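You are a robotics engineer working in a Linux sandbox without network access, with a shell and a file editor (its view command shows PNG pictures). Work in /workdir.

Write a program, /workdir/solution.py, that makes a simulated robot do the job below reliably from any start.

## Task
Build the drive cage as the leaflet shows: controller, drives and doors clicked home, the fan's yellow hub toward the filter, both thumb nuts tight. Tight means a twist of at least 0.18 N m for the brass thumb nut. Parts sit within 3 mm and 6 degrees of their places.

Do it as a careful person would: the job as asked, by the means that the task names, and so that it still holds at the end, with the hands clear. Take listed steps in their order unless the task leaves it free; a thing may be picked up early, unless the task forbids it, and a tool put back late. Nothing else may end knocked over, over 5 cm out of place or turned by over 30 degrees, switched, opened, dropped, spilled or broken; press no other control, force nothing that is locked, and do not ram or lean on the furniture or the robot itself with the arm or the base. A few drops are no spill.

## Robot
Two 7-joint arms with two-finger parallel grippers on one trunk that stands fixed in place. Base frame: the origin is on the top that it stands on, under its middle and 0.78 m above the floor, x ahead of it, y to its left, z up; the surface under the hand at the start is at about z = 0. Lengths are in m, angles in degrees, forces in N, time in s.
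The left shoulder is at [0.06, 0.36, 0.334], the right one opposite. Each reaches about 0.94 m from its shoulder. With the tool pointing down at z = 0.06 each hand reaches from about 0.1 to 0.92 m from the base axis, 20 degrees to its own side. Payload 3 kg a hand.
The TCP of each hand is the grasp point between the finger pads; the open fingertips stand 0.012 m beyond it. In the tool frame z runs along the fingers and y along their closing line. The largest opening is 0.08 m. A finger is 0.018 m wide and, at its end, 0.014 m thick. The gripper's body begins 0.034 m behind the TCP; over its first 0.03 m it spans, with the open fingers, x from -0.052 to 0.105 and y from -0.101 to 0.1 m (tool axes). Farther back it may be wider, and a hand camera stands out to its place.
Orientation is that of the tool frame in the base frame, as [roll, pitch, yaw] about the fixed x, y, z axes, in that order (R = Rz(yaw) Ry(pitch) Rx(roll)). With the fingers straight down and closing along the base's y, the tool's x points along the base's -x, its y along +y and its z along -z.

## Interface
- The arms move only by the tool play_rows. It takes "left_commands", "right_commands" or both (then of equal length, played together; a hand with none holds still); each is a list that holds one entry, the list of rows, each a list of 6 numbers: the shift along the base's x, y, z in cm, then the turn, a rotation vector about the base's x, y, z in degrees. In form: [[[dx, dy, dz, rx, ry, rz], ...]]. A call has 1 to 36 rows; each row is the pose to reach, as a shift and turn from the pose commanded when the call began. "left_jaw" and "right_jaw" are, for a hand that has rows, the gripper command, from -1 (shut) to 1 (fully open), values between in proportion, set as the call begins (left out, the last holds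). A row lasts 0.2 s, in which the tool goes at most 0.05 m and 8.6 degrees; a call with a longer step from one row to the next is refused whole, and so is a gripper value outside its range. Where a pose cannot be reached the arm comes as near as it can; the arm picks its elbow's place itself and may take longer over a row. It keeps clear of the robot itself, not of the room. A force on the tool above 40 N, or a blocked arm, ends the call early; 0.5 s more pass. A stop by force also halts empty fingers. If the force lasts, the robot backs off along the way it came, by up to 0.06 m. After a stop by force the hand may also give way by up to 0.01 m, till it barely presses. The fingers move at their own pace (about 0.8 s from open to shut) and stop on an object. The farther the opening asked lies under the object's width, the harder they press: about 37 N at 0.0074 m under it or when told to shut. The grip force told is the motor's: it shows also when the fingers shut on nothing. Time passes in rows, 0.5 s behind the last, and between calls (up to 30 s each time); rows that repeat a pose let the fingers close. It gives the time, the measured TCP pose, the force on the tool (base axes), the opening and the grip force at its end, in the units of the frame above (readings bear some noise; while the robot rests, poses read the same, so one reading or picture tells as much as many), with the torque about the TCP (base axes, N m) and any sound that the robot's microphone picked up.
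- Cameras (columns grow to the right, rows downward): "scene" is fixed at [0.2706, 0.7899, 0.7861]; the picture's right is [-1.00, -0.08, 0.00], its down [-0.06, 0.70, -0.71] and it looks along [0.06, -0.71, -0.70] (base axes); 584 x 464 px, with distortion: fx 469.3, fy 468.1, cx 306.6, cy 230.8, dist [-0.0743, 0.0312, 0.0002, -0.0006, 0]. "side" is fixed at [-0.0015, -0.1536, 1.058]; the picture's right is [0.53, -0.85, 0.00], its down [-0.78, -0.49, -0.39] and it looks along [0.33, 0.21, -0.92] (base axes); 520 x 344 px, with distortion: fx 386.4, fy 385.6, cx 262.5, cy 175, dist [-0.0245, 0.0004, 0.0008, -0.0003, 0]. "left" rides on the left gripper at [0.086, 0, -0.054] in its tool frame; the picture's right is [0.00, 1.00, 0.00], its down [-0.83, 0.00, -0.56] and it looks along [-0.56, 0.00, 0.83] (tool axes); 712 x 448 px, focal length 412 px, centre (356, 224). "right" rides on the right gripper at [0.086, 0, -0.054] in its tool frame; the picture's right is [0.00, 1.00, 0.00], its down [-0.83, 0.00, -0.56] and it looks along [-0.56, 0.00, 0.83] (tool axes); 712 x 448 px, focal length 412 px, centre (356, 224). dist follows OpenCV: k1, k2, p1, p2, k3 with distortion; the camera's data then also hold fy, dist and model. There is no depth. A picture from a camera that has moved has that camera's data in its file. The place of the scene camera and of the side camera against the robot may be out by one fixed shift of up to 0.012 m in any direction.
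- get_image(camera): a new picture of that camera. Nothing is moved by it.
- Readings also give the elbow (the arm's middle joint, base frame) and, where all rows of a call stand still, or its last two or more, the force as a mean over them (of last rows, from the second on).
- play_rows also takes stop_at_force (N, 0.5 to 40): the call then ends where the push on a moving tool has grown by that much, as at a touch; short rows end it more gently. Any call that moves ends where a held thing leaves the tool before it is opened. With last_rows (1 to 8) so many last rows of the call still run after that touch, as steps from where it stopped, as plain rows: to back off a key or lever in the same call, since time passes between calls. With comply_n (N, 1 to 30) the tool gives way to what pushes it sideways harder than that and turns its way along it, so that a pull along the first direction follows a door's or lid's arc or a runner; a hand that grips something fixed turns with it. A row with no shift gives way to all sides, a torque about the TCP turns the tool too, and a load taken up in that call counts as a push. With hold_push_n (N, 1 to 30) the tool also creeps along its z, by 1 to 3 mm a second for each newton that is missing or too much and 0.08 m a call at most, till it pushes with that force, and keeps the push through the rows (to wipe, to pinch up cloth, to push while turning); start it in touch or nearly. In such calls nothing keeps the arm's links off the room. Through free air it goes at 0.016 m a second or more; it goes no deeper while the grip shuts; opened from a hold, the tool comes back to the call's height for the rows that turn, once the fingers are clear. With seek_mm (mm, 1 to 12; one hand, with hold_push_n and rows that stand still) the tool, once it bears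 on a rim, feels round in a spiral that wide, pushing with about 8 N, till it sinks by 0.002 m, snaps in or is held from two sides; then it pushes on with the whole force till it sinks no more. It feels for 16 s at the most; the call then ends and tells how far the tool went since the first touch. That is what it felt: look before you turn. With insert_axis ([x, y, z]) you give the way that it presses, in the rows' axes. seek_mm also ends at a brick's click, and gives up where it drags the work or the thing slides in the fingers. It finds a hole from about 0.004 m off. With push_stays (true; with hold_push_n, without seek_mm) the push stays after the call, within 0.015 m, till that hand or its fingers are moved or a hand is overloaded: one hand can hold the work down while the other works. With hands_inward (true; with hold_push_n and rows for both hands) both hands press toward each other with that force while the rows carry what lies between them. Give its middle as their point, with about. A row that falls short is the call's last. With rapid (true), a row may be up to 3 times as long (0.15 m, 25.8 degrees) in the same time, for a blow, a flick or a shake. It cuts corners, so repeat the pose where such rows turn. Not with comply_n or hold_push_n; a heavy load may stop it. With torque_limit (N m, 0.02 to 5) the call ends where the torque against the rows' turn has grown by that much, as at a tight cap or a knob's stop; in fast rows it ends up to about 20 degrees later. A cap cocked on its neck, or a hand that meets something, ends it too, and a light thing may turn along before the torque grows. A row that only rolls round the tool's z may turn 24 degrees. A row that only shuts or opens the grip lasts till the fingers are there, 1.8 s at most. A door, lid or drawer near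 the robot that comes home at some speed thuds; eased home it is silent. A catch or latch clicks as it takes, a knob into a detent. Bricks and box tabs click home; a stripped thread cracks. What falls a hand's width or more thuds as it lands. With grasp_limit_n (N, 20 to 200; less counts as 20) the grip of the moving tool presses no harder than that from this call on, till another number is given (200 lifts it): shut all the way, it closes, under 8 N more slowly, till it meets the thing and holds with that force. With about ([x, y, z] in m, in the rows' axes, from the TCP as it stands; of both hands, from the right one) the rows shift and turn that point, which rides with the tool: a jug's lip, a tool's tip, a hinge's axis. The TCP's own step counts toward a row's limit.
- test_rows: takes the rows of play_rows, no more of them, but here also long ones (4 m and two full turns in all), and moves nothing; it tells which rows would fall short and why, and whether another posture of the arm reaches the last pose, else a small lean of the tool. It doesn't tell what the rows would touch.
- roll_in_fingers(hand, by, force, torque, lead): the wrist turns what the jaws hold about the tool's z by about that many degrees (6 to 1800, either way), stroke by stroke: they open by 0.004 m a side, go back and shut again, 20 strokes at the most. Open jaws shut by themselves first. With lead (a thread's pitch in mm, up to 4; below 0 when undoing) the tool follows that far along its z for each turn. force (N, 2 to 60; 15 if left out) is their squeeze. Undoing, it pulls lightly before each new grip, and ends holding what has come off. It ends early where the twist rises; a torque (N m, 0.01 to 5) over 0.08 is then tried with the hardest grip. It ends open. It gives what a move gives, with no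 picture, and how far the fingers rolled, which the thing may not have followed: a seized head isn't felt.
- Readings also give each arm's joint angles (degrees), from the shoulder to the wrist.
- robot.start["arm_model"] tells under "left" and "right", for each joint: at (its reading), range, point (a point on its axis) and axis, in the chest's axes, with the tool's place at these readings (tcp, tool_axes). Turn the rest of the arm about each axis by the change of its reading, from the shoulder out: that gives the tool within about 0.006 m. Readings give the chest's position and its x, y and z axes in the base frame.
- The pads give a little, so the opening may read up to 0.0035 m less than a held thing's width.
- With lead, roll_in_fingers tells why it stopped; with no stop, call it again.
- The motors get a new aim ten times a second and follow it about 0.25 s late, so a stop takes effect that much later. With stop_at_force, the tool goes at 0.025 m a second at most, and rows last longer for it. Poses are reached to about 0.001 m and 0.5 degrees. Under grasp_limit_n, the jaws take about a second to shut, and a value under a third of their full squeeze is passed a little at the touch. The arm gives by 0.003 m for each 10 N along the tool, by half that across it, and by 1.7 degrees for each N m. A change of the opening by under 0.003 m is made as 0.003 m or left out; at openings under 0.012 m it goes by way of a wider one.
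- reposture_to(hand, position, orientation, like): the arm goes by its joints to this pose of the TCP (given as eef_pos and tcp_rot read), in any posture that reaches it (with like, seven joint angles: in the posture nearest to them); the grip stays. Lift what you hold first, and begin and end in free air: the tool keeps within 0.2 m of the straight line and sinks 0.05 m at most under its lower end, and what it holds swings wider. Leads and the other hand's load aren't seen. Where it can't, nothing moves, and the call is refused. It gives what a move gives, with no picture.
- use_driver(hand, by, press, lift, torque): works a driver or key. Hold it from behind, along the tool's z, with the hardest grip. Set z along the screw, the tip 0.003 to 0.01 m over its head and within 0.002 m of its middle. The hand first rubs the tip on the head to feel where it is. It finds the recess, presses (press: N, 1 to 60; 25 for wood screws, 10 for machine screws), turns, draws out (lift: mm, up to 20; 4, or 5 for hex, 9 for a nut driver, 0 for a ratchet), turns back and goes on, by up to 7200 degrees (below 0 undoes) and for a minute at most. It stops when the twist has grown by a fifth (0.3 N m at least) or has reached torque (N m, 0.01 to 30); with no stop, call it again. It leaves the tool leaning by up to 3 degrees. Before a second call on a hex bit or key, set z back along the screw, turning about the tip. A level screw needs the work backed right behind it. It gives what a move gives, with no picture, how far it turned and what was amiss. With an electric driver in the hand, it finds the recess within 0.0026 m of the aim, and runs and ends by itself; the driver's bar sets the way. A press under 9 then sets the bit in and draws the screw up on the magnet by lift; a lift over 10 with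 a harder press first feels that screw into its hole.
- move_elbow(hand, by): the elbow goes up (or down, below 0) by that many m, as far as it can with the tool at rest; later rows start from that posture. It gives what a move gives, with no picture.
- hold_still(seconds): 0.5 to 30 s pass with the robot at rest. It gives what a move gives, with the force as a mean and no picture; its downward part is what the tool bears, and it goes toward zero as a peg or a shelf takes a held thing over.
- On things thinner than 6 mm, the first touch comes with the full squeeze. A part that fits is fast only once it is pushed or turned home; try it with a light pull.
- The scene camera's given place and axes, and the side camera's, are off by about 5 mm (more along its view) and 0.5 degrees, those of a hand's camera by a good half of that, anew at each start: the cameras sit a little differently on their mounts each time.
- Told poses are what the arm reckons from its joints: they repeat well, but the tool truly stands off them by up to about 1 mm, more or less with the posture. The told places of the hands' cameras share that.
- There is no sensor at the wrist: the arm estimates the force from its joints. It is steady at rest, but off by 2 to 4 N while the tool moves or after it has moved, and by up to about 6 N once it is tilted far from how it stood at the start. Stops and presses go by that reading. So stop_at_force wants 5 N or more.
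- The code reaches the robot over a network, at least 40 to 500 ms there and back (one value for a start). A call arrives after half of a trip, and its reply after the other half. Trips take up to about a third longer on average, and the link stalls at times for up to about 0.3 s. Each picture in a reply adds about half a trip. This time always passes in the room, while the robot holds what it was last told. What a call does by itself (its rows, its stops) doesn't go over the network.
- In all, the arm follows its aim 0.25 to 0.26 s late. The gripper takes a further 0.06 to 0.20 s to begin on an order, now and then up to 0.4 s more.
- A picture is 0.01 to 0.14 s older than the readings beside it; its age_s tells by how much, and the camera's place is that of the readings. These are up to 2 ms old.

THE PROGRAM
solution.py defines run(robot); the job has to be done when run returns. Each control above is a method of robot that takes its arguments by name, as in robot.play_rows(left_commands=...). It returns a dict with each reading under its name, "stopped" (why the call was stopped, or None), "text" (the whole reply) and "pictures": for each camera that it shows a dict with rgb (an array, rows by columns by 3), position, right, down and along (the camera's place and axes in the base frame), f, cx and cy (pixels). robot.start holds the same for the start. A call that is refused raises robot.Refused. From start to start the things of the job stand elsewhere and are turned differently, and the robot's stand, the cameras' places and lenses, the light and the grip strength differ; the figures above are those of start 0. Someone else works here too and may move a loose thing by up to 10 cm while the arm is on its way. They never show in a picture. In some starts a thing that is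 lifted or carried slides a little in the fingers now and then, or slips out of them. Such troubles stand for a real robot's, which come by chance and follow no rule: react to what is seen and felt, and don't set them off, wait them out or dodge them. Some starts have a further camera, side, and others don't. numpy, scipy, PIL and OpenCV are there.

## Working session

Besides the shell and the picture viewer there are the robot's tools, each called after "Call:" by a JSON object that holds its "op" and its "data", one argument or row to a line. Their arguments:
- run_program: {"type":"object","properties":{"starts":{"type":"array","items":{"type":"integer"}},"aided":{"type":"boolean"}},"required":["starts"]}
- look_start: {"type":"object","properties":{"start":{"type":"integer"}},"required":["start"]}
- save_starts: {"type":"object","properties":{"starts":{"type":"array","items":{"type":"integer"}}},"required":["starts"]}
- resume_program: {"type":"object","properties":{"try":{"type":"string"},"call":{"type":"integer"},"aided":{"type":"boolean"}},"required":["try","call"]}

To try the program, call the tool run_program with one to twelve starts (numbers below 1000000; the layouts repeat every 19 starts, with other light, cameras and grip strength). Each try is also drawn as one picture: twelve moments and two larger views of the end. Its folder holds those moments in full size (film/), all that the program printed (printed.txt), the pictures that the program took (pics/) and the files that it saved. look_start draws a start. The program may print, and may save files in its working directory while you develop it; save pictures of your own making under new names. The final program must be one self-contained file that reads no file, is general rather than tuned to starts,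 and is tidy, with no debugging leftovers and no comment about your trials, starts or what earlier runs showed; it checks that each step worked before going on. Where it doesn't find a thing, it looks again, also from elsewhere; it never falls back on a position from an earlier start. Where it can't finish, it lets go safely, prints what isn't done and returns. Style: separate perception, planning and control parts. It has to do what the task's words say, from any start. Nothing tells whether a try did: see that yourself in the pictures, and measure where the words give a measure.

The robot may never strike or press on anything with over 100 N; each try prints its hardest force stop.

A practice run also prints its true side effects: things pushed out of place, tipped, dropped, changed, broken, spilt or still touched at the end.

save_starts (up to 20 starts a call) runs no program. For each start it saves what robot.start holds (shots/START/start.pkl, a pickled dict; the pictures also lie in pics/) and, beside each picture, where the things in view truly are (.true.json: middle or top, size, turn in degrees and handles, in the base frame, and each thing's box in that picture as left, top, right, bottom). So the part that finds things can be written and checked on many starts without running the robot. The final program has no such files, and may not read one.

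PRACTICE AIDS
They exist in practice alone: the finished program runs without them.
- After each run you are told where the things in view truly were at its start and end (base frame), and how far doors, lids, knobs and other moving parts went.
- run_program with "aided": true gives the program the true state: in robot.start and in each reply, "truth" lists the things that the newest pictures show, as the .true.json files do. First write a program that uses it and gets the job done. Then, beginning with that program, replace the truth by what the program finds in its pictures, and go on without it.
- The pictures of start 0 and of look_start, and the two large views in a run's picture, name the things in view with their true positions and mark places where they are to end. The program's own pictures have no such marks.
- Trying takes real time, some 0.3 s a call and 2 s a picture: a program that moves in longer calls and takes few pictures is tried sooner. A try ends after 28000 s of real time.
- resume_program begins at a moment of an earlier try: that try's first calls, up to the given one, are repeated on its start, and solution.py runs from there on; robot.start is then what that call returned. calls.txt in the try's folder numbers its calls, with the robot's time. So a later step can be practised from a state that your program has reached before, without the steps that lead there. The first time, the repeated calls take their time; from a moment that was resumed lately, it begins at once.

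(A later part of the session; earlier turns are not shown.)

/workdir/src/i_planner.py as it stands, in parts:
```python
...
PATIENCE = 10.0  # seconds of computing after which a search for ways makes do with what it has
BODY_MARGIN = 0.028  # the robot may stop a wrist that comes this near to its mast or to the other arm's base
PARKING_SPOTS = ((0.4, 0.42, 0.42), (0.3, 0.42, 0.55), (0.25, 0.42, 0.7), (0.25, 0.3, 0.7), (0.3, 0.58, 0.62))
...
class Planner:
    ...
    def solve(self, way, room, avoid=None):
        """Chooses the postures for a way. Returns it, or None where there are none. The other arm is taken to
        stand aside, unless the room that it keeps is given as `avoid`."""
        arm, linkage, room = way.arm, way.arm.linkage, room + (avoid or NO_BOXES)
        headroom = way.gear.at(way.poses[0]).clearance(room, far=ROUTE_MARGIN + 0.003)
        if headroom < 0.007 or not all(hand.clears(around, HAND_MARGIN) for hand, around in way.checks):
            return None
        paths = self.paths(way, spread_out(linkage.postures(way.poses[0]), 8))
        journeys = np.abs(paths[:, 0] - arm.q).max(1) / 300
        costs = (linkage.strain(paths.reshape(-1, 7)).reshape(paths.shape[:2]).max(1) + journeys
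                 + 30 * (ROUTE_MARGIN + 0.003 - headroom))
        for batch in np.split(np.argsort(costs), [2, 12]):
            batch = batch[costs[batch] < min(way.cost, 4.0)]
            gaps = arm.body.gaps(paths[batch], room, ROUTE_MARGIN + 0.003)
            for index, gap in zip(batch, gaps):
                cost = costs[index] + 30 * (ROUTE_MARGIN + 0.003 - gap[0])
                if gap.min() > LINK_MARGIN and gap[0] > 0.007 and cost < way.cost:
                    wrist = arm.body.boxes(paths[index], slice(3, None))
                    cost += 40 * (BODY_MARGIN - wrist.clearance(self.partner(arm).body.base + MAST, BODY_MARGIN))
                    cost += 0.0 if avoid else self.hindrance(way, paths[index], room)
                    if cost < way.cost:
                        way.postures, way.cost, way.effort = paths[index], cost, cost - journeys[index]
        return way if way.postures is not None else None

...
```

```bash
cd /workdir && grep -h "^\[.*refused" runs/043*/log.txt | cut -c1-330; sed -i 's/^BODY_MARGIN = 0.028 /BODY_MARGIN = 0.032 /; s/cost += 40 \* (BODY_MARGIN/cost += 60 * (BODY_MARGIN/' src/i_planner.py; grep -n BODY_MARGIN src/*.py; (V=3 TO=400 dev/par.sh 1 2 3 4 5 6 7 8 9 10 11 12 13 14 15 16 17 18 0 > /tmp/h1.txt 2>&1 &) ; cat src/e_view.py
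```

```text
[639 598] refused left [  10.9    9.6   -5.1  125.4   13.2   49.9 -123.1] [  6.16  18.56   3.34 129.93 133.79  18.58  29.  ] Refused: it found no way there; nothing moved
[641 599] refused left [  10.9    9.6   -5.1  125.4   13.2   49.9 -123.1] [  6.16  18.56   3.34 129.93 133.79  18.58  29.  ] Refused: it found no way there; nothing moved
[1114 846] refused right [ 57.5  -7.6  -3.2 149.1  -0.7  38.4 -35.2] [  69.84  -43.14  -79.2   166.41  -66.17   47.17 -107.  ] Refused: it found no way there; nothing moved
[1116 846] refused right [ 57.5  -7.6  -3.2 149.   -0.7  38.4 -35.2] [  69.84  -43.14  -79.2   166.41  -66.17   47.17 -107.  ] Refused: it found no way there; nothing moved
[1118 847] refused right [ 61.7 -24.8 -39.3 157.9 -32.1  42.  -72.3] [  69.84  -43.14  -79.2   166.41  -66.17   47.17 -107.  ] Refused: it found no way there; nothing moved
[1120 847] refused right [ 63.8 -32.7 -57.4 162.5 -47.2  43.1 -91.4] [  69.84  -43.14  -79.2   166.41  -66.17   47.17 -107.  ] Refused: it found no way there; nothing moved
[1121 848] refused right [  65.3  -36.1  -66.7  164.7  -54.5   43.6 -100.7] [  69.84  -43.14  -79.2   166.41  -66.17   47.17 -107.  ] Refused: it found no way there; nothing moved
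[1122 848] refused right [  66.3  -37.8  -71.6  165.9  -58.6   43.5 -105.3] [  69.84  -43.14  -79.2   166.41  -66.17   47.17 -107.  ] Refused: it found no way there; nothing moved
[1121 813] refused left [ 126.4   27.7 -106.4  148.2   23.9   45.8   88.6] [ 64.42  -5.54 -41.44 125.25 -24.65  87.49  16.06] Refused: it found no way there; nothing moved
[1125 814] refused left [ 126.4   27.7 -106.4  148.2   24.    45.7   88.5] [ 64.42  -5.54 -41.44 125.25 -24.61  87.46  16.03] Refused: it found no way there; nothing moved
src/i_planner.py:18:BODY_MARGIN = 0.032  # the robot may stop a wrist that comes this near to its mast or to the other arm's base
src/i_planner.py:130:                    cost += 60 * (BODY_MARGIN - wrist.clearance(self.partner(arm).body.base + MAST, BODY_MARGIN))


class Vision:
    """Keeps the scene up to date from pictures."""

    def __init__(self, scene):
        self.scene = scene
        self.mounts, self.told, self.greys, self.fingers = {}, {}, {}, {}

    def sight(self, picture, without=()):
        bodies = [(thing.shape, thing.pose) for thing in self.scene.things if thing not in without]
        return Sight(picture, picture.tool @ self.mounts[picture.hand], bodies + picture.hands)

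    def scans(self, pictures, without=()):
        scans = [Scan(self.sight(picture, without), self.scene.extent) for picture in pictures]
        for thing in self.scene.things:
            if thing not in without:
                self.explain(scans, thing)
        return scans

    @staticmethod
    def explain(scans, thing):
        if not thing.kind.endswith("rest"):
            for scan in scans:
                scan.explain(thing.shape, thing.pose)

    def learn_camera(self, hand, told, pictures):
        """Takes a camera's colour cast from raw pictures of the table, and its place on the hand from the fingers,
        which alone stay sharp in the mean of the pictures."""
        self.greys[hand] = np.median([table_colour(picture.rgb) for picture in pictures], axis=0)
        for picture in pictures:
            picture.balance(self.greys[hand])
        self.told[hand], self.fingers[hand] = told, copy.copy(pictures[0])
        self.fingers[hand].rgb = np.mean([picture.rgb for picture in pictures], axis=0)
        self.mounts[hand] = find_mount(told, self.fingers[hand])

    def calibrate(self, pictures):
        """Refines the cameras' places and the cage's from pictures of the cage from different sides."""
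        cage, poses = self.scene.cage, []
        for hand in self.mounts:
            sights = [self.sight(picture, [cage]) for picture in pictures if picture.hand == hand]
            self.mounts[hand], pose = fit_mount(self.mounts[hand], self.told[hand], self.fingers[hand], sights, cage.pose,
                                                (6, 4, 3, 2, 2))
            log("mount", hand, inverse(self.told[hand]) @ self.mounts[hand], "cage", pose)  #D
            poses.append(pose)
        cage.pose = blend(*poses, [0.5])[0]

    def discover(self, scans, kind, count, region=None):
        """Adds up to `count` things of a kind to the scene; returns them."""
        found = []
        while len(found) < count:
            matches = find(kind, scans, region or self.scene.extent, self.scene.solid_room(), count - len(found))
            for merit, pose in matches:
                if merit > 0.7 * matches[0][0]:
                    found.append(Thing(kind, pose, merit))
                    if rivals_of(found[-1]):
                        self.faces_right_way(found[-1], [scan.sight.picture for scan in scans])
                    self.scene.things.append(found[-1])
                    self.explain(scans, found[-1])
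                    for scan in scans:
                        scan.sight.others.append((found[-1].shape, found[-1].pose))
            if not matches:
                break
        return found

    def polish(self, thing, pictures):
        """Fits a thing again once its neighbours are known; its merit becomes how well the pictures bear it out."""
        fit = settle(thing.kind, thing.pose, [self.sight(picture, [thing]) for picture in pictures], (4, 2, 2))
        thing.pose, thing.merit = fit.pose, fit.support * min(1.0, fit.count / (0.4 * len(thing.shape.points)))

    def find_rests(self, pictures):
        """Adds the rests that the parts stand on."""
        for kind, (name, (x, y)) in RESTS.items():
            if self.of_use(kind) and not self.scene.of_kind(name):
                pose, sights = self.scene.of_kind(kind)[0].pose, [self.sight(picture) for picture in pictures]
                fit = max((refine(name, shift(*pose[:2, 3]) @ turn("z", heading(pose) + flip) @ shift(x * MM, y * MM), sights)
                           for flip in (0, 180)), key=lambda f: f.support)
                if fit.support > 0.4:
                    self.scene.things.append(Thing(name, fit.pose, fit.support))

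    def of_use(self, kind):
        return any(thing.place is None for thing in self.scene.of_kind(kind))

    def track(self, thing, pictures):
        """Fits a loose thing anew in close pictures. Returns whether it is still there."""
        sights = [self.sight(picture, [thing]) for picture in pictures]
        fit = settle(thing.kind, thing.pose, sights, (8, 4, 3, 2))
        for dx, dy, yaw in ((0, 0, 0), (4, 0, 0), (-4, 0, 0), (0, 4, 0), (0, -4, 0), (0, 0, 8), (0, 0, -8)):
            if fit.support < 0.7:
                other = settle(thing.kind, shift(dx * MM, dy * MM) @ swivelled(thing.pose, yaw), sights, (14, 8, 4, 3, 2))
                fit = other if other.support > fit.support + 0.08 else fit
        log("track", thing.kind, fit.support, fit.count, inverse(thing.pose) @ fit.pose)  #D
        distance, angle = gap_between(thing.pose, fit.pose)
        gone = len(fit.outlines[-1].ids) > 20 and Fit(fit.pose, fit.outlines[-1:]).support < 0.2
        if gone or fit.support < (0.42 if distance < 4 * MM and angle < 5 else 0.62) or fit.count < 25:
            return False
        thing.pose, thing.merit = fit.pose, fit.support
        return True

    def strays(self, pictures, without=()):
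        return [Strays(self.sight(picture, without), self.scene.extent) for picture in pictures]

    def find_fallen(self, kind, pictures, guess, known=None):
        """A part that lies anyhow near a guessed pose in close pictures, or None. It may be the `known` one."""
        scans = self.strays(pictures, [known])
        fit = locate(kind, scans, guess, self.scene.solid_room([known]))
        log("fallen", kind, guess, fit and (fit.support, fit.count, fit.merit), fit and fit.pose)  #D
        if fit is None or fit.support < 0.6 or fit.count < 50:
            return None
        exact = settle(kind, fit.pose, [scan.sight for scan in scans], (4, 2, 2))
        return Thing(kind, (exact if exact.support > fit.support - 0.07 else fit).pose, fit.support)

    def faces_right_way(self, thing, pictures, surely=True):
        """Settles which way round a plate is: by a clear lead, or else by any. Returns False where the pictures don't
        tell."""
        sights = [self.sight(picture, [thing]) for picture in pictures]
        lead, factor = (25, 2.5) if surely else (10, 1.2)
        for _ in range(3):
            votes = [(*colour_evidence(thing.shape, thing.pose, rival, sights), rival) for rival in rivals_of(thing)]
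            log("facing", thing.kind, [vote[:2] for vote in votes])  #D
            better = [(contra - pro, rival) for pro, contra, rival in votes if contra > lead + factor * pro]
            if not better:
                return all(pro > lead + factor * contra for pro, contra, _ in votes)
            thing.pose = settle(thing.kind, max(better, key=lambda option: option[0])[1], sights, (4, 2, 2)).pose
        return False

    def anchored(self, picture, without=()):
        """A sight whose camera pose is corrected by where the cage shows in it."""
        cage = self.scene.cage
        fit = fit_pose(CAGE, cage.pose, [self.sight(picture, [cage])], (0.6, 0.6, 0.6, 0.12, 0.12, 0.12), (4, 2))
        sight = self.sight(picture, without)
        if fit.count > 40:
            sight.camera = cage.pose @ inverse(fit.pose) @ sight.camera
        log(" anchor", picture.hand, fit.support, fit.count, inverse(cage.pose) @ fit.pose)  #D
        return sight

    def rise_in_place(self, thing, pictures):
        """How far over its seat the pictures show a part in its place; None if they don't show it there."""
        sights, best = [self.anchored(picture, [thing]) for picture in pictures], None
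        for sight in sights:
            sight.others.append((CAGE_DEPTHS, self.scene.cage.pose))
        for rise in np.arange(0, thing.place.entry + 0.004, 0.006):
            fit = fit_pose(thing.shape, shift(z=rise) @ thing.pose, sights, (1, 1, 4, 1, 1.5, 1), (8, 4, 2))
            if fit.count > 40 and fit.support > (best.support + 0.03 if best else 0.62):
                best = fit
                if fit.support > 0.8:
                    break
        log(" check", best and (best.support, best.count), best and inverse(thing.pose) @ best.pose)  #D
        return best and best.pose[2, 3] - thing.pose[2, 3]

    @staticmethod
    def held_pose(thing, tool, sights, anew):
        """The fit of a held part. With `anew` it may have slid between the pads, or turned far about them."""
        axes = tool[:3, :3]
        fit = fit_pose(thing.shape, thing.pose, sights, (1, 0.5, 1, 0.5, 1.2, 0.5), (4, 2, 2), axes)
        pivot = tool @ shift(*np.clip(pinched(thing.kind, inverse(tool) @ thing.pose), -0.008, 0.008))
        guesses = [(0, 0, 0, 10), (0, 0, -4, 6), (0, 0, 4, 6), *itertools.product((0, -8, 8), (0, 8, 16), (0, -12, 12), [20]),
                   *[(0, dz, side * angle, 16) for angle in range(24, 91, 13) for side in (-1, 1) for dz in (0, 4)]]
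        for rank, (dx, dz, angle, radius) in enumerate(guesses if anew else []):
            if fit.support > (0.9 if rank < 3 else 0.7):
                break
            guess = pivot @ shift(dx * MM, 0, dz * MM) @ turn("y", angle) @ inverse(pivot) @ thing.pose
            other = fit_pose(thing.shape, guess, sights, (5, 0.7, 5, 0.8, 8, 0.8), (radius, radius // 2, 3, 2), axes)
            if other.support > fit.support + 0.04 and other.count > 0.5 * fit.count:
                fit = other
        return fit
```

```bash
cd /workdir && cat src/c_edges.py; sed -n 75,96p src/d_search.py; sed -n 160,230p src/d_search.py; cat src/d_tumbled.py
```

```text
# ======================================================================================
# Perception
# ======================================================================================

def table_colour(rgb):
    """The raw colour of the grey that fills most of a picture."""
    pixels = np.asarray(rgb, float)[::4, ::4].reshape(-1, 3)
    level = pixels.mean(1)
    neutral = pixels[(np.ptp(pixels, axis=1) < 0.3 * level) & (level > 0.6 * np.median(level))]
    return np.median(neutral if len(neutral) > 200 else pixels, axis=0)


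class Picture:
    """A hand camera's picture, with the pose and opening of the hand that took it. `hands` are the bodies
    (shape, pose) of both hands at that time, and `robot` the corners of all boxes of the robot that hide the view."""

    def __init__(self, data, hand, tool, gap, hands=(), robot=()):
        self.hand, self.tool, self.gap, self.hands, self.robot = hand, tool, gap, list(hands), list(robot)
        self.focal, self.centre = data["f"], np.array([data["cx"], data["cy"]]) - 0.5
        self.rgb = cv2.GaussianBlur(np.asarray(data["rgb"], np.float32), (0, 0), 0.6)
        self.size = np.array(self.rgb.shape[1::-1])

    def balance(self, grey):
        """Makes `grey`, the table's colour in this camera, show as TABLE_GREY, and evens out the arms' shadows."""
        rgb = self.rgb * np.float32(TABLE_GREY / grey)
        small = cv2.resize(rgb, None, fx=1 / 8, fy=1 / 8, interpolation=cv2.INTER_AREA)
        level = small.mean(2)
        plain = ((np.ptp(small, axis=2) < 0.12 * level) & (level > 55) & (level < 165)).astype(np.float32)
        light, share = (cv2.GaussianBlur(w, (0, 0), 5) + 0.05 for w in (plain * level / TABLE_GREY, plain))
        self.rgb = rgb / cv2.resize(light / share, rgb.shape[1::-1])[..., None]

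    def project(self, points):
        """Pixels of points in the camera's frame."""
        return self.focal * points[..., :2] / np.maximum(points[..., 2:], 1e-4) + self.centre

    def rays(self, pixels):
        flat = (np.asarray(pixels, float) - self.centre) / self.focal
        return unit(np.concatenate([flat, np.ones(flat.shape[:-1] + (1,))], -1))

    def shows(self, pixels, border=0):
        return np.all((pixels >= border) & (pixels <= self.size - 1 - border), axis=-1)


class Sight:
    """A picture with its camera's pose, the way up and the other bodies (shape, pose), all in one frame."""

    def __init__(self, picture, camera, others=(), up=(0.0, 0.0, 1.0)):
        self.picture, self.camera, self.others, self.up = picture, camera, list(others), np.array(up)

    def render(self, bodies, pixels):
        """Distance, body, solid and expected colour at each pixel; what hits no body shows the table."""
        rays = self.picture.rays(pixels) @ self.camera[:3, :3].T
        depth, body, solid = np.full(len(rays), np.inf), np.full(len(rays), -1), np.full(len(rays), -1)
        colour = np.full((len(rays), 3), TABLE_GREY)
        for index, (shape, pose) in enumerate(bodies):
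            origin, local = carry(inverse(pose), self.camera[:3, 3]), rays @ pose[:3, :3]
            to_centre = shape.centre - origin
            near = np.flatnonzero(to_centre @ to_centre - np.maximum(local @ to_centre, 0) ** 2 <= shape.radius ** 2)
            if not len(near):
                continue
            distance, which, normal = shape.cast(origin, local[near])
            hit = distance < depth[near]
            upward = normal[hit] @ (self.up @ pose[:3, :3])
            palette = np.array([COLOURS[s.colour] for s in shape.solids], float)
            colour[near[hit]] = palette[which[hit]] * (0.5 + 0.5 * np.clip(upward, -0.2, 1))[:, None]
            depth[near[hit]], body[near[hit]], solid[near[hit]] = distance[hit], index, which[hit]
        return depth, body, solid, colour


class Outline:
    """The edges of a shape that should show in a sight, each with the step in colour to look for."""

    LEAST_STEP = 26.0

    def __init__(self, shape, pose, sight):
        self.sight = sight
        picture, to_camera = sight.picture, inverse(sight.camera) @ pose
        eye = inverse(to_camera)[:3, 3]
        view = unit(shape.points - eye)
        facing_a, facing_b = (np.sum(side * view, 1) < 0 for side in (shape.side_a, shape.side_b))
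        outward = unit(np.cross(shape.tangents, view))
        outward *= np.sign(np.sum(outward * (shape.side_a + shape.side_b), 1))[:, None]
        rounding = shape.bevels[:, None] * (outward - shape.side_a - shape.side_b)
        contour = facing_a != facing_b
        points = shape.points + np.where(contour[:, None], rounding, 0)
        local = carry(to_camera, points)
        ids = np.flatnonzero((contour | (facing_a & facing_b & (shape.bevels < 0.4 * MM))) & (local[:, 2] > 0.02)
                             & (np.abs(np.sum(view * shape.tangents, 1)) < 0.97)
                             & picture.shows(picture.project(local), 4))
        sharp = carry(to_camera, shape.points[ids])
        pixels = picture.project(sharp)
        along = unit(picture.project(sharp + 1e-4 * shape.tangents[ids] @ to_camera[:3, :3].T) - pixels)
        across = along[:, ::-1] * [1, -1]
        depth, body, solid, colour = (
            a.reshape((4, len(ids)) + a.shape[1:]) for a in sight.render(
                [(shape, pose)] + sight.others, np.vstack([pixels + k * across for k in (-1.6, -0.05, 0.05, 1.6)])))
        distance = np.linalg.norm(sharp, axis=1)
        own = (body == 0) & (solid == shape.owners[ids]) & (np.abs(depth - distance) < 2 * MM)
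        hidden = ((body != 0) & (depth < distance - 2 * MM)).any(0)
        step = colour[3] - colour[0]
        strength = np.linalg.norm(step, axis=1)
        keep = (own[1] | own[2]) & ~hidden & (strength > self.LEAST_STEP) & (
            np.sum((colour[2] - colour[1]) * step, 1) > 0.5 * strength ** 2)
        self.ids, self.points, self.across = ids[keep], points[ids[keep]], across[keep]
        self.direction, self.strength = unit(step[keep]).astype(np.float32), strength[keep]
        self.colours = np.array([s.colour for s in shape.solids])[shape.owners[self.ids]]
        edges = shape.owners[self.ids] * 10000 + shape.faces[self.ids] @ [100, 1]
        _, edge, counts = np.unique(edges, return_inverse=True, return_counts=True)
        self.share = 1 / np.maximum(1, counts[edge] / 4)  # points of one edge share its errors
        self.found = self.weight = None

    def pixels(self, pose):
        return self.sight.picture.project(carry(inverse(self.sight.camera) @ pose, self.points))

    def search(self, pose, radius):
        """Finds each edge point in the picture, within `radius` pixels across the edge."""
        pixels = self.pixels(pose)
        self.found, self.weight = pixels, np.zeros(len(pixels))
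        if not len(pixels):
            return
        offsets = np.arange(-radius - 1.5, radius + 1.51, 0.5)
        line = pixels[:, None] + offsets[:, None] * self.across[:, None]
        profile = 0
        for k in (-1.5, 0, 1.5):
            at = (line + k * self.across[:, None, ::-1] * [1, -1]).astype(np.float32)
            profile = profile + cv2.remap(self.sight.picture.rgb, at[..., 0], at[..., 1], cv2.INTER_CUBIC,
                                          borderMode=cv2.BORDER_REPLICATE) / 3
        level = np.einsum("nsc,nc->ns", profile, self.direction)
        slope = level[:, 4:] - level[:, :-4]
        left, middle, right = slope[:, :-2], slope[:, 1:-1], slope[:, 2:]
        places = offsets[3:-3]
        merit = np.minimum(middle / self.strength[:, None], 0.6) * np.exp(-0.5 * (places / radius) ** 2)
        merit[(middle < left) | (middle <= right) | (middle < 7)] = 0
        rows, best = np.arange(len(pixels)), merit.argmax(1)
        a, b, c = left[rows, best], middle[rows, best], right[rows, best]
        offset = places[best] + 0.25 * np.clip((c - a) / np.maximum(2 * b - a - c, 1e-6), -1, 1)
        self.found = pixels + offset[:, None] * self.across
        self.weight = np.where(merit[rows, best] > 0, np.clip(b / 30, 0, 1) ** 2, 0)

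    def misses(self, pose):
        return np.sum((self.found - self.pixels(pose)) * self.across, 1)

    def equations(self, pose, scale):
        """Misses in pixels, their robust weights, the points, and how a shift of a point changes its miss."""
        world, camera = carry(pose, self.points), self.sight.camera
        local = carry(inverse(camera), world)
        depth = np.maximum(local[:, 2:], 1e-3)
        pull = np.c_[self.across, -np.sum(self.across * local[:, :2], 1) / depth[:, 0]] * self.sight.picture.focal / depth
        miss = self.misses(pose)
        weight = self.weight * self.share / (1 + (miss / scale) ** 2) ** 2 / max(0.5, scale / 2) ** 2
        return miss, weight, world, pull @ camera[:3, :3].T

    def matched(self, pose, within=1.2):
        return (self.weight > 0) & (np.abs(self.misses(pose)) < within)


class Fit:
    """A fitted pose, the number of edge points that the pictures bear out, and their share: each colour counts."""

    def __init__(self, pose, outlines):
        self.pose, self.outlines = pose, outlines
        matched = np.concatenate([o.matched(pose) for o in outlines])
        colours = np.concatenate([o.colours for o in outlines])
        weights = np.minimum(1, np.concatenate([o.strength for o in outlines]) / 80) ** 2
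        totals = np.array([(weights * (colours == c)).sum() for c in np.unique(colours)])
        shares = np.array([(weights * matched * (colours == c)).sum() for c in np.unique(colours)]) / totals
        self.count = int(matched.sum())
        self.support = float(np.average(shares, weights=np.sqrt(totals))) if len(totals) else 0.0


def fit_pose(shape, pose, sights, slack, radii=(6, 3, 2), axes=np.eye(3)):
    """Fits a pose to the sights' edges. `slack` is how far it may be off: three shifts in mm and three turns
    in degrees, along `axes`."""
    prior, both = pose, np.kron(np.eye(2), axes)
    stiffness = both @ np.diag(1 / np.r_[np.array(slack[:3]) * MM, np.radians(slack[3:])] ** 2) @ both.T
    outlines = []
    for radius in radii:
        outlines = [Outline(shape, pose, sight) for sight in sights]
        for outline in outlines:
            outline.search(pose, radius)
        for scale in (radius, radius / 2, radius / 2, radius / 2.5):
            information = stiffness.copy()
            drive = stiffness @ np.r_[prior[:3, 3] - pose[:3, 3], rotation_vector(prior[:3, :3] @ pose[:3, :3].T)]
            for outline in outlines:
                miss, weight, world, pull = outline.equations(pose, scale)
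                rows = np.c_[pull, np.cross(world - pose[:3, 3], pull)]
                information += rows.T @ (rows * weight[:, None])
                drive += rows.T @ (miss * weight)
            step = np.linalg.solve(information, drive)
            pose = frame(pose[:3, 3] + step[:3], twist(step)[:3, :3] @ pose[:3, :3])
    return Fit(pose, outlines)


def find_mount(told, fingers):
    """Where a camera sits on its hand, from a picture of the fingers alone. It is sought around the told place."""
    def merit(mount):
        outline = Outline(fingers_shape(fingers.gap), np.eye(4), Sight(fingers, mount, up=(0, 0, -1)))
        outline.search(np.eye(4), 2)
        return (np.sum(outline.weight * outline.matched(np.eye(4))) / (len(outline.ids) + 6)
                - np.linalg.norm((inverse(told) @ mount)[:3, 3] / [0.06, 0.06, 0.15]))

    starts = itertools.product(np.array([0, -4, 4]) * MM, np.array([0, -4, 4]) * MM, np.arange(-12, 13, 4) * MM)
    return max((fit_mount(told @ shift(*start), told, fingers, radii=(18, 10, 5, 2))[0] for start in starts), key=merit)


def fit_mount(mount, told, fingers, sights=(), cage=np.eye(4), radii=(5, 3, 2, 2)):
    """Fits where a camera sits on its hand, from a picture of the fingers and from sights of the cage.
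    Returns the mount and the cage's pose."""
    stiffness = np.diag(1 / np.r_[[4 * MM] * 3, np.radians([0.4] * 3), [0.1, 0.1, 1.0 * MM],
                                  np.radians([0.15, 0.15, 30])] ** 2)
    level = shift(*cage[:2, 3]) @ turn("z", heading(cage))
    for radius in radii:
        own = Outline(fingers_shape(fingers.gap), np.eye(4), Sight(fingers, mount, up=(0, 0, -1)))
        views = [Outline(CAGE, cage, Sight(s.picture, s.picture.tool @ mount, s.others)) for s in sights]
        for outline in [own] + views:
            outline.search(np.eye(4) if outline is own else cage, radius)
        for scale in (radius, radius / 2, radius / 2, radius / 2.5):
            information = stiffness.copy()
            drive = stiffness @ np.concatenate([
                np.r_[a[:3, 3] - b[:3, 3], rotation_vector(a[:3, :3] @ b[:3, :3].T)]
                for a, b in ((told, mount), (level, cage))])
            for outline in [own] + views:
                on_cage = outline is not own
                tool = outline.sight.picture.tool if on_cage else np.eye(4)
                outline.sight.camera = tool @ mount
                miss, weight, world, pull = outline.equations(cage if on_cage else np.eye(4), scale)
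                lever = np.cross(world - outline.sight.camera[:3, 3], pull)
                rows = np.c_[-pull @ tool[:3, :3], -lever @ tool[:3, :3],
                             on_cage * np.c_[pull, np.cross(world - cage[:3, 3], pull)]]
                weight = weight * (0.03 if on_cage else 1.0)  # the arm's own errors enter the cage's views
                information += rows.T @ (rows * weight[:, None])
                drive += rows.T @ (miss * weight)
            step = np.linalg.solve(information, drive)
            mount, cage = (frame(T[:3, 3] + s[:3], twist(s)[:3, :3] @ T[:3, :3])
                           for T, s in ((mount, step[:6]), (cage, step[6:])))
    return mount, cage
        column, row = np.moveaxis(np.rint(np.clip(pixels, 0, picture.size - 1)).astype(int), -1, 0)
        seen = picture.shows(pixels) & (local[..., 2] > 0.03) & (np.linalg.norm(local, axis=-1) < self.reach[row, column])
        return (row, column), seen


class Stance:
    """One way in which a part can rest, with sample points of how it then looks from each direction.
    Its pose is given by x, y, the height of what it stands on, and its heading."""

    STEP, SIDE, SAMPLES = 0.22, 9, 30

    def __init__(self, kind, rotation, mark_mm, mark_tint, yaws=360):
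        self.kind, self.shape, self.yaws = kind, SHAPES[kind], yaws
        heights = carry(rotation, self.shape.corners)[:, 2]
        self.pose, self.top = shift(z=-heights.min()) @ rotation, np.ptp(heights)
        self.tilt = tilt_of(rotation)
        self.steady = self.tilt > 0 or kind in ("fan", "bar", "nut")  # the others topple easily when upright
        self.bases = (0.0, 0.008, 0.015)[:2 + (kind == "bar")]  # the table, a rest's plate, the saddles on it
        if not self.steady and kind != "door":
            self.bases = (0.008,)
        self.mark, self.mark_tint = carry(self.pose, np.array(mark_mm) * MM), TINTS.index(mark_tint)
        self.solid_tints = np.array([TINTS.index(TINT_OF[s.colour]) if s.colour in TINT_OF else -1
        needed = [self.groups.index(self.mark_tint), -1]
        counts[:, needed], weighed[:, needed] = 1.5, np.maximum(weighed[:, needed], 0.5)
        fits = np.log(0.05 + 0.95 * agreed / np.maximum(weighed, 1e-3))
        plainly_seen = np.sqrt(np.minimum(1, 2 * open_share)) if TINTS[self.mark_tint] == "dark" else 1
        return np.exp((counts * fits).sum(1) / counts.sum(1)) * plainly_seen

    def seeds(self, scans, region, base, occupied):
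        """Free points in the region (x and y ranges) where the scans show the part's mark at its height."""
        spacing = 0.004 if self.shape.radius < 0.2 else 0.02
        x, y = np.meshgrid(*[np.arange(low, high, spacing) for low, high in region])
        points = np.stack([x, y, np.full(x.shape, self.mark[2] + base)], -1)
        share, views = np.zeros(x.shape), np.zeros(x.shape)
        for scan in scans:
            at, seen = scan.read(points)
            seen &= (scan.reach[at] > 8) | (TINTS[self.mark_tint] != "dark")
            share, views = share + seen * scan.tint(at, self.mark_tint), views + seen
        share = cv2.GaussianBlur(share / np.maximum(views, 1), (0, 0), 0.7)
        merit = share - 0.9 * cv2.GaussianBlur(share, (0, 0), 6)
        ridges = merit >= np.minimum(ndimage.maximum_filter(merit, (1, 3)), ndimage.maximum_filter(merit, (3, 1)))
        points = points[ridges & (share > 0.2)][np.argsort(-merit[ridges & (share > 0.2)])[:3000]]
        return points[Boxes.dots(points).clearances(occupied, far=0.002) > -2 * MM][:500]

    def search(self, scans, region, base, occupied, count):
        """The best places in the region, each as (score, pose)."""
        marks = self.seeds(scans, region, base, occupied)
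        yaws = np.arange(0, self.yaws, 12.0 if self.shape.radius < 0.1 else 5.0)
        back = np.exp(1j * np.radians(yaws)) * (self.mark[0] + 1j * self.mark[1])
        places = np.stack(np.broadcast_arrays(marks[:, :1] - back.real, marks[:, 1:2] - back.imag, base, yaws), -1)
        places = places.reshape(-1, 4)
        scores = np.concatenate([self.scores(places[i:i + 1500], scans) for i in range(0, len(places), 1500)] or [[]])
        likely = np.argsort(-scores)[:2000]
        if len(likely):
            gaps = HULLS[self.kind].at([self.placed(*place) for place in places[likely]]).clearances(occupied, far=0.0)
            places, scores = places[likely], scores[likely] * (gaps.reshape(len(likely), -1).min(1) > -6 * MM)
        found, random = [], np.random.default_rng(0)
        while len(found) < count and scores.max(initial=0) > 0.2:
            best = places[scores.argmax()]
            scores[(np.linalg.norm(places[:, :2] - best[:2], axis=1) < 0.012 + self.shape.radius / 10)
                   & (np.abs((places[:, 3] - best[3] + self.yaws / 2) % self.yaws - self.yaws / 2) < 40)] = 0
            size, stride = 1.0, max(3 * MM, self.shape.radius / 15)
            while size > 0.15:
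                trials = best + size * random.normal(size=(50, 4)) * [stride, stride, 2 * MM * (self.top < 0.04), 4]
                trials[0], trials[:, 2] = best, np.clip(trials[:, 2], 0, 0.02)
                merits = self.scores(trials, scans)
                best, size = trials[merits.argmax()], size * (1.0 if merits.max() > merits[0] + 0.01 else 0.6)
            found.append((merits.max(), self.placed(*best)))
        return found


def lying(kind, mark_mm, mark_tint, tilts, yaws=360):
    return [Stance(kind, turn("y", tilt), mark_mm, mark_tint, yaws) for tilt in tilts]


STANCES = {
    "cage": lying("cage", (-76, -33, 127), "red", (0,)),
    "leaflet": lying("leaflet", (180, -80, 25), "paper", (0,)),
    "controller": lying("controller", (-3.2, 27, 50), "red", (0, 90, -90)),
    "drive": lying("drive", (0, -22, 49), "green", (0, 90, -90)),
    "fan": lying("fan", (0, 0, 33), "dark", (0, 90, -90)),
    "filter": lying("filter", (0, -16, 61), "white", (0, 90, -90)),
    "door": lying("door", (0, -18, 8), "blue", (90, -90, 35, -35, 115, -115, 0)),
    "bar": lying("bar", (0, 0, 4), "orange", (0,), yaws=180),
    "nut": lying("nut", (8, 0, 5), "gold", (0,), yaws=12) + lying("nut", (8, 0, -1), "gold", (180,), yaws=12),
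}


# --- A part that has fallen may lie in any way, so it is looked for in all six degrees of freedom.

LOOKALIKES = {"fan": [turn("x", angle) for angle in (0, 90, 180, 270)], "bar": [np.eye(4), turn("x", 180)]}


@functools.cache
def patches_of(kind):
    """Even samples of a part's surface: their points, normals, tints and weights. Rare tints weigh more."""
    shape, rows = SHAPES[kind], []
    low, size, solid_tints = shape.corners.min(0), np.ptp(shape.corners, axis=0), STANCES[kind][0].solid_tints
    for axis, side in grid(range(3), (-1, 1)):
        scatter = (np.arange(int(160 / size[axis] / np.sum(1 / size)))[:, None] * [0.8192, 0.6710, 0.5497] + 0.5) % 1
        eye = shape.centre + 5 * side * np.eye(3)[axis]
        rays = unit(low + size * scatter - eye)
        depth, which, normal = shape.cast(eye, rays)
        hit = (solid_tints[which] >= 0) & (side * normal[:, axis] > 0.7)
        rows.append(np.c_[eye + rays[hit] * depth[hit, None], normal[hit], solid_tints[which[hit]]])
    rows = np.vstack(rows)
    rows = rows[(kind != "filter") | (rows[:, 6] == TINTS.index("white"))]  # its mesh may look like the table
    tints = rows[:, 6].astype(int)
    weights = np.maximum(np.bincount(tints)[tints], 12) ** -0.5
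    return rows[:, :3] - shape.centre, rows[:, 3:6], tints, weights / weights.sum()


class Strays(Scan):
    """A scan that also tells how badly each pixel agrees with what is known to be there: 0 to 1."""

    def __init__(self, sight, extent):
        super().__init__(sight, extent)
        size = sight.picture.size
        pixels = np.stack(np.meshgrid(*[np.arange(1, side, 3) for side in size]), -1)
        depth, body, _, colour = (a.reshape(pixels.shape[:2] + a.shape[1:])
                                  for a in sight.render(sight.others, pixels.reshape(-1, 2)))
        expected = tint_maps(colour.astype(np.float32))
        expected[np.isin(body, [i for i, (shape, _) in enumerate(sight.others) if shape is SHAPES["leaflet"]])] = 255
        expected = cv2.resize(ndimage.maximum_filter(expected, (3, 3, 1)), size, interpolation=cv2.INTER_NEAREST)
        table, white, dark = map(TINTS.index, ("table", "white", "dark"))
        expected[..., table] = np.minimum(expected[..., table], 255 - self.maps[..., [white, dark]].max(-1))
        self.strange = (1 - np.minimum(self.maps, expected).max(-1) / 255) * np.where(self.on_table, 1.0, 0.4)
        depth = cv2.resize(np.minimum(depth + 2 * MM, 9).astype(np.float32), size, interpolation=cv2.INTER_NEAREST)
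        self.reach = np.minimum(self.reach, depth)


def stray_votes(scans, tint, points, blur):
    """How well the scans agree that something unknown of a tint is at each point: 0 to 1."""
    votes, views = np.zeros(len(points)), np.zeros(len(points))
    for scan in scans:
        stray = cv2.GaussianBlur(ndimage.grey_opening(scan.strange * scan.maps[..., tint] / 255, 3), (0, 0), blur)
        at, seen = scan.read(points)
        votes, views = votes + seen * np.log(stray[at] + 0.01), views + seen
    return np.exp(votes / np.maximum(views, 1)) * (views / len(scans)) ** 2


def lattice(ranges, pitch):
    return np.stack(np.meshgrid(*[np.arange(low, high, pitch) for low, high in ranges]), -1).reshape(-1, len(ranges))


def stray_spot(kind, scans, region, shunned):
    """The point of a region where the scans show most of a part's tints that nothing known accounts for; or None."""
    points, blur = lattice([*region, (0.004, 0.09)], 0.008), min(SHAPES[kind].radius, 0.05) * 300
    tints, mark = np.unique(patches_of(kind)[2]), STANCES[kind][0].mark_tint
    merits = sum(stray_votes(scans, tint, points, blur) * (1.0 if tint == mark else 0.4) for tint in tints)
    for spot in shunned:
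        merits[np.linalg.norm(points[:, :2] - spot[:2], axis=1) < 0.05] = 0
    best = np.argmax(merits * (1 - 3 * points[:, 2]))
    return points[best] if merits[best] > 0.15 else None


def likeness(kind, turns, middles, scans, spot):
    """How many more pixels speak for than against a part in each of some poses near a spot."""
    points, normals, tints, weights = patches_of(kind)
    points, normals = points @ turns.transpose(0, 2, 1) + middles[:, None], normals @ turns.transpose(0, 2, 1)
    total = -20 * np.maximum(0, -points[..., 2].min(1) - 2 * MM)  # nothing sinks into the table
    for scan in scans:
        eye, (at, seen) = scan.sight.camera[:3, 3], scan.read(points)
        shown = np.maximum(0, np.sum(normals * unit(eye - middles)[:, None], -1)) * seen * weights
        agreement = 0.75 * scan.tint(at, tints) + 0.25 * np.max([scan.tint(at, t) for t in np.unique(tints)], 0)
        nearness = np.sum((eye - spot) ** 2) / np.sum((eye - middles) ** 2, 1)
        total += (shown * (agreement + 0.65 * scan.strange[at] - 1.0)).sum(1) * nearness / len(scans)
    return total


def first_guesses(kind, scans, guess, random):
    """Turns and middles of poses at random: some near a guess, and some with a sample on a stray of its tint."""
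    shape, (points, _, tints, _) = SHAPES[kind], patches_of(kind)
    spot, reach = carry(guess, shape.centre), 0.04 + shape.radius
    turns = [Rotation.from_rotvec(0.3 * random.normal(size=(1200, 3))).as_matrix() @ guess[:3, :3]]
    middles = [spot + 0.013 * random.normal(size=(1200, 3))]
    room = lattice([*np.c_[spot - reach, spot + reach][:2], (0.002, max(0.13, spot[2] + 0.06))], 0.004)
    for tint in np.unique(tints):
        votes = stray_votes(scans, tint, room, 1.5) ** 3 + 1e-9
        count = int(np.clip(3 * votes.sum(), 50, 1500))
        turns.append(Rotation.random(count, random).as_matrix())
        middles.append(random.choice(room, count, p=votes / votes.sum())
                       - np.einsum("nab,nb->na", turns[-1], random.choice(points[tints == tint], count)))
    return np.vstack(turns), np.vstack(middles)


def tumbled_poses(kind, scans, guess):
    """Different poses in which a part looks like what the scans show, the best first. Many are tried at random,
    and the better ones are improved step by step."""
    shape, random = SHAPES[kind], np.random.default_rng(0)
    spot, (turns, middles) = carry(guess, shape.centre), first_guesses(kind, scans, guess, random)
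    merits = likeness(kind, turns, middles, scans, spot)
    for count, size in zip((120, 100, 80, 60, 50, 40, 30, *[24] * 13), np.geomspace(1, 0.1, 20)):
        kept = []
        for index in np.argsort(-merits)[:600]:
            if len(kept) < count and not np.any((np.sum(turns[kept] * turns[index], (1, 2)) > 2.85) & (
                    np.linalg.norm(middles[kept] - middles[index], axis=1) < shape.radius / 5)):
                kept.append(index)
        steps = random.normal(size=(len(kept), 16, 6)) * size * (np.arange(16) > 0)[:, None]
        turns = Rotation.from_rotvec(0.25 * steps[..., 3:].reshape(-1, 3)).as_matrix() @ turns[kept].repeat(16, 0)
        middles = (middles[kept, None] + (0.003 + shape.radius / 10) * steps[..., :3]).reshape(-1, 3)
        merits = likeness(kind, turns, middles, scans, spot)
    best = merits.reshape(-1, 16).argmax(1) + 16 * np.arange(len(kept))
    return [frame(middles[i], turns[i]) @ shift(*-shape.centre) for i in best[np.argsort(-merits[best])]]


def locate(kind, scans, guess, occupied):
    """The best fit of a part that lies anyhow near a guessed pose, or None."""
    shape, sights, best = SHAPES[kind], [scan.sight for scan in scans], (0.0, None)
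    for pose in tumbled_poses(kind, scans, guess)[:10]:
        fit = fit_pose(shape, pose, sights, (6, 6, 6, 8, 8, 8), (10, 6, 4, 3, 2))
        merit = likeness(kind, fit.pose[None, :3, :3], carry(fit.pose, shape.centre)[None], scans, pose[:3, 3])[0]
        log("  tumbled", pose, merit * 100, fit.support, fit.count, fit.pose, HULLS[kind].at(fit.pose).clearance(occupied) / MM)  #D
        score = fit.support * fit.count / (fit.count + 100) * np.sqrt(max(merit, 0))
        if score > best[0] and merit > 0.01 and HULLS[kind].at(fit.pose).clears(occupied, -8 * MM):
            fit.pose, fit.merit = min((fit.pose @ T for T in LOOKALIKES.get(kind, [np.eye(4)])), key=tilt_of), merit
            best = score, fit
    return best[1]
```

```bash
cd /workdir && cp -r src /tmp/src_before_tidy && grep -n '.\{121,\}' src/*.py | grep -v '#D' | cut -d: -f1,2 | tr '\n' ' '; echo; grep -n '.\{121,\}' src/*.py | grep -v '#D' | wc -l;  grep -n '.\{126,\}' src/*.py | grep -v '#D' | wc -l; python3 -c "import pyflakes" ; python3 -c "import pycodestyle"; python3 -c "import black"; cat dev/build.py; cat /tmp/h1.txt | grep -v "hand nut"
```

```text
src/b_shapes.py:64 src/c_edges.py:150 src/d_search.py:19 src/d_search.py:76 src/d_search.py:145 src/d_search.py:158 src/e_scene.py:22 src/e_scene.py:45 src/e_scene.py:187 src/e_scene.py:208 src/e_view.py:42 src/e_view.py:76 src/e_view.py:90 src/e_view.py:157 src/f_kinematics.py:37 src/f_kinematics.py:52 src/g_clearance.py:40 src/h_grasps.py:124 src/i_planner.py:225 src/i_planner.py:244 src/i_planner.py:292 src/i_planner.py:321 src/i_planner.py:371 src/i_planner.py:373 src/i_planner.py:394 src/i_planner.py:398 src/i_planner.py:407 src/i_planner.py:417 src/i_planner.py:423 src/i_planner.py:471 src/i_planner.py:472 src/i_planner.py:484 src/i_planner.py:503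 src/j_motion.py:41 src/j_motion.py:105 src/j_motion.py:145 src/j_motion.py:156 src/k_job.py:52 src/k_job.py:76 src/k_job.py:112 src/k_job.py:165 src/k_job.py:180 src/k_job.py:395 src/k_job.py:401 
44
11
import glob,sys,re
# usage: build.py [final] [extra files appended]
s=''.join(open(f).read() for f in sorted(glob.glob('/workdir/src/*.py')))
if 'final' in sys.argv: s=''.join(l for l in s.splitlines(True) if not l.rstrip().endswith('#D'))
else: s+=''.join('\n\n'+open(f).read() for f in ['/workdir/dev/debug.py']+sys.argv[1:])
compile(s,'solution.py','exec'); open('/workdir/solution.py','w').write(s); print(len(s.splitlines()),'lines')Traceback (most recent call last):
  File "<string>", line 1, in <module>
    import pyflakes
ModuleNotFoundError: No module named 'pyflakes'
Traceback (most recent call last):
  File "<string>", line 1, in <module>
    import pycodestyle
ModuleNotFoundError: No module named 'pycodestyle'
Traceback (most recent call last):
  File "<string>", line 1, in <module>
    import black
ModuleNotFoundError: No module named 'black'
```

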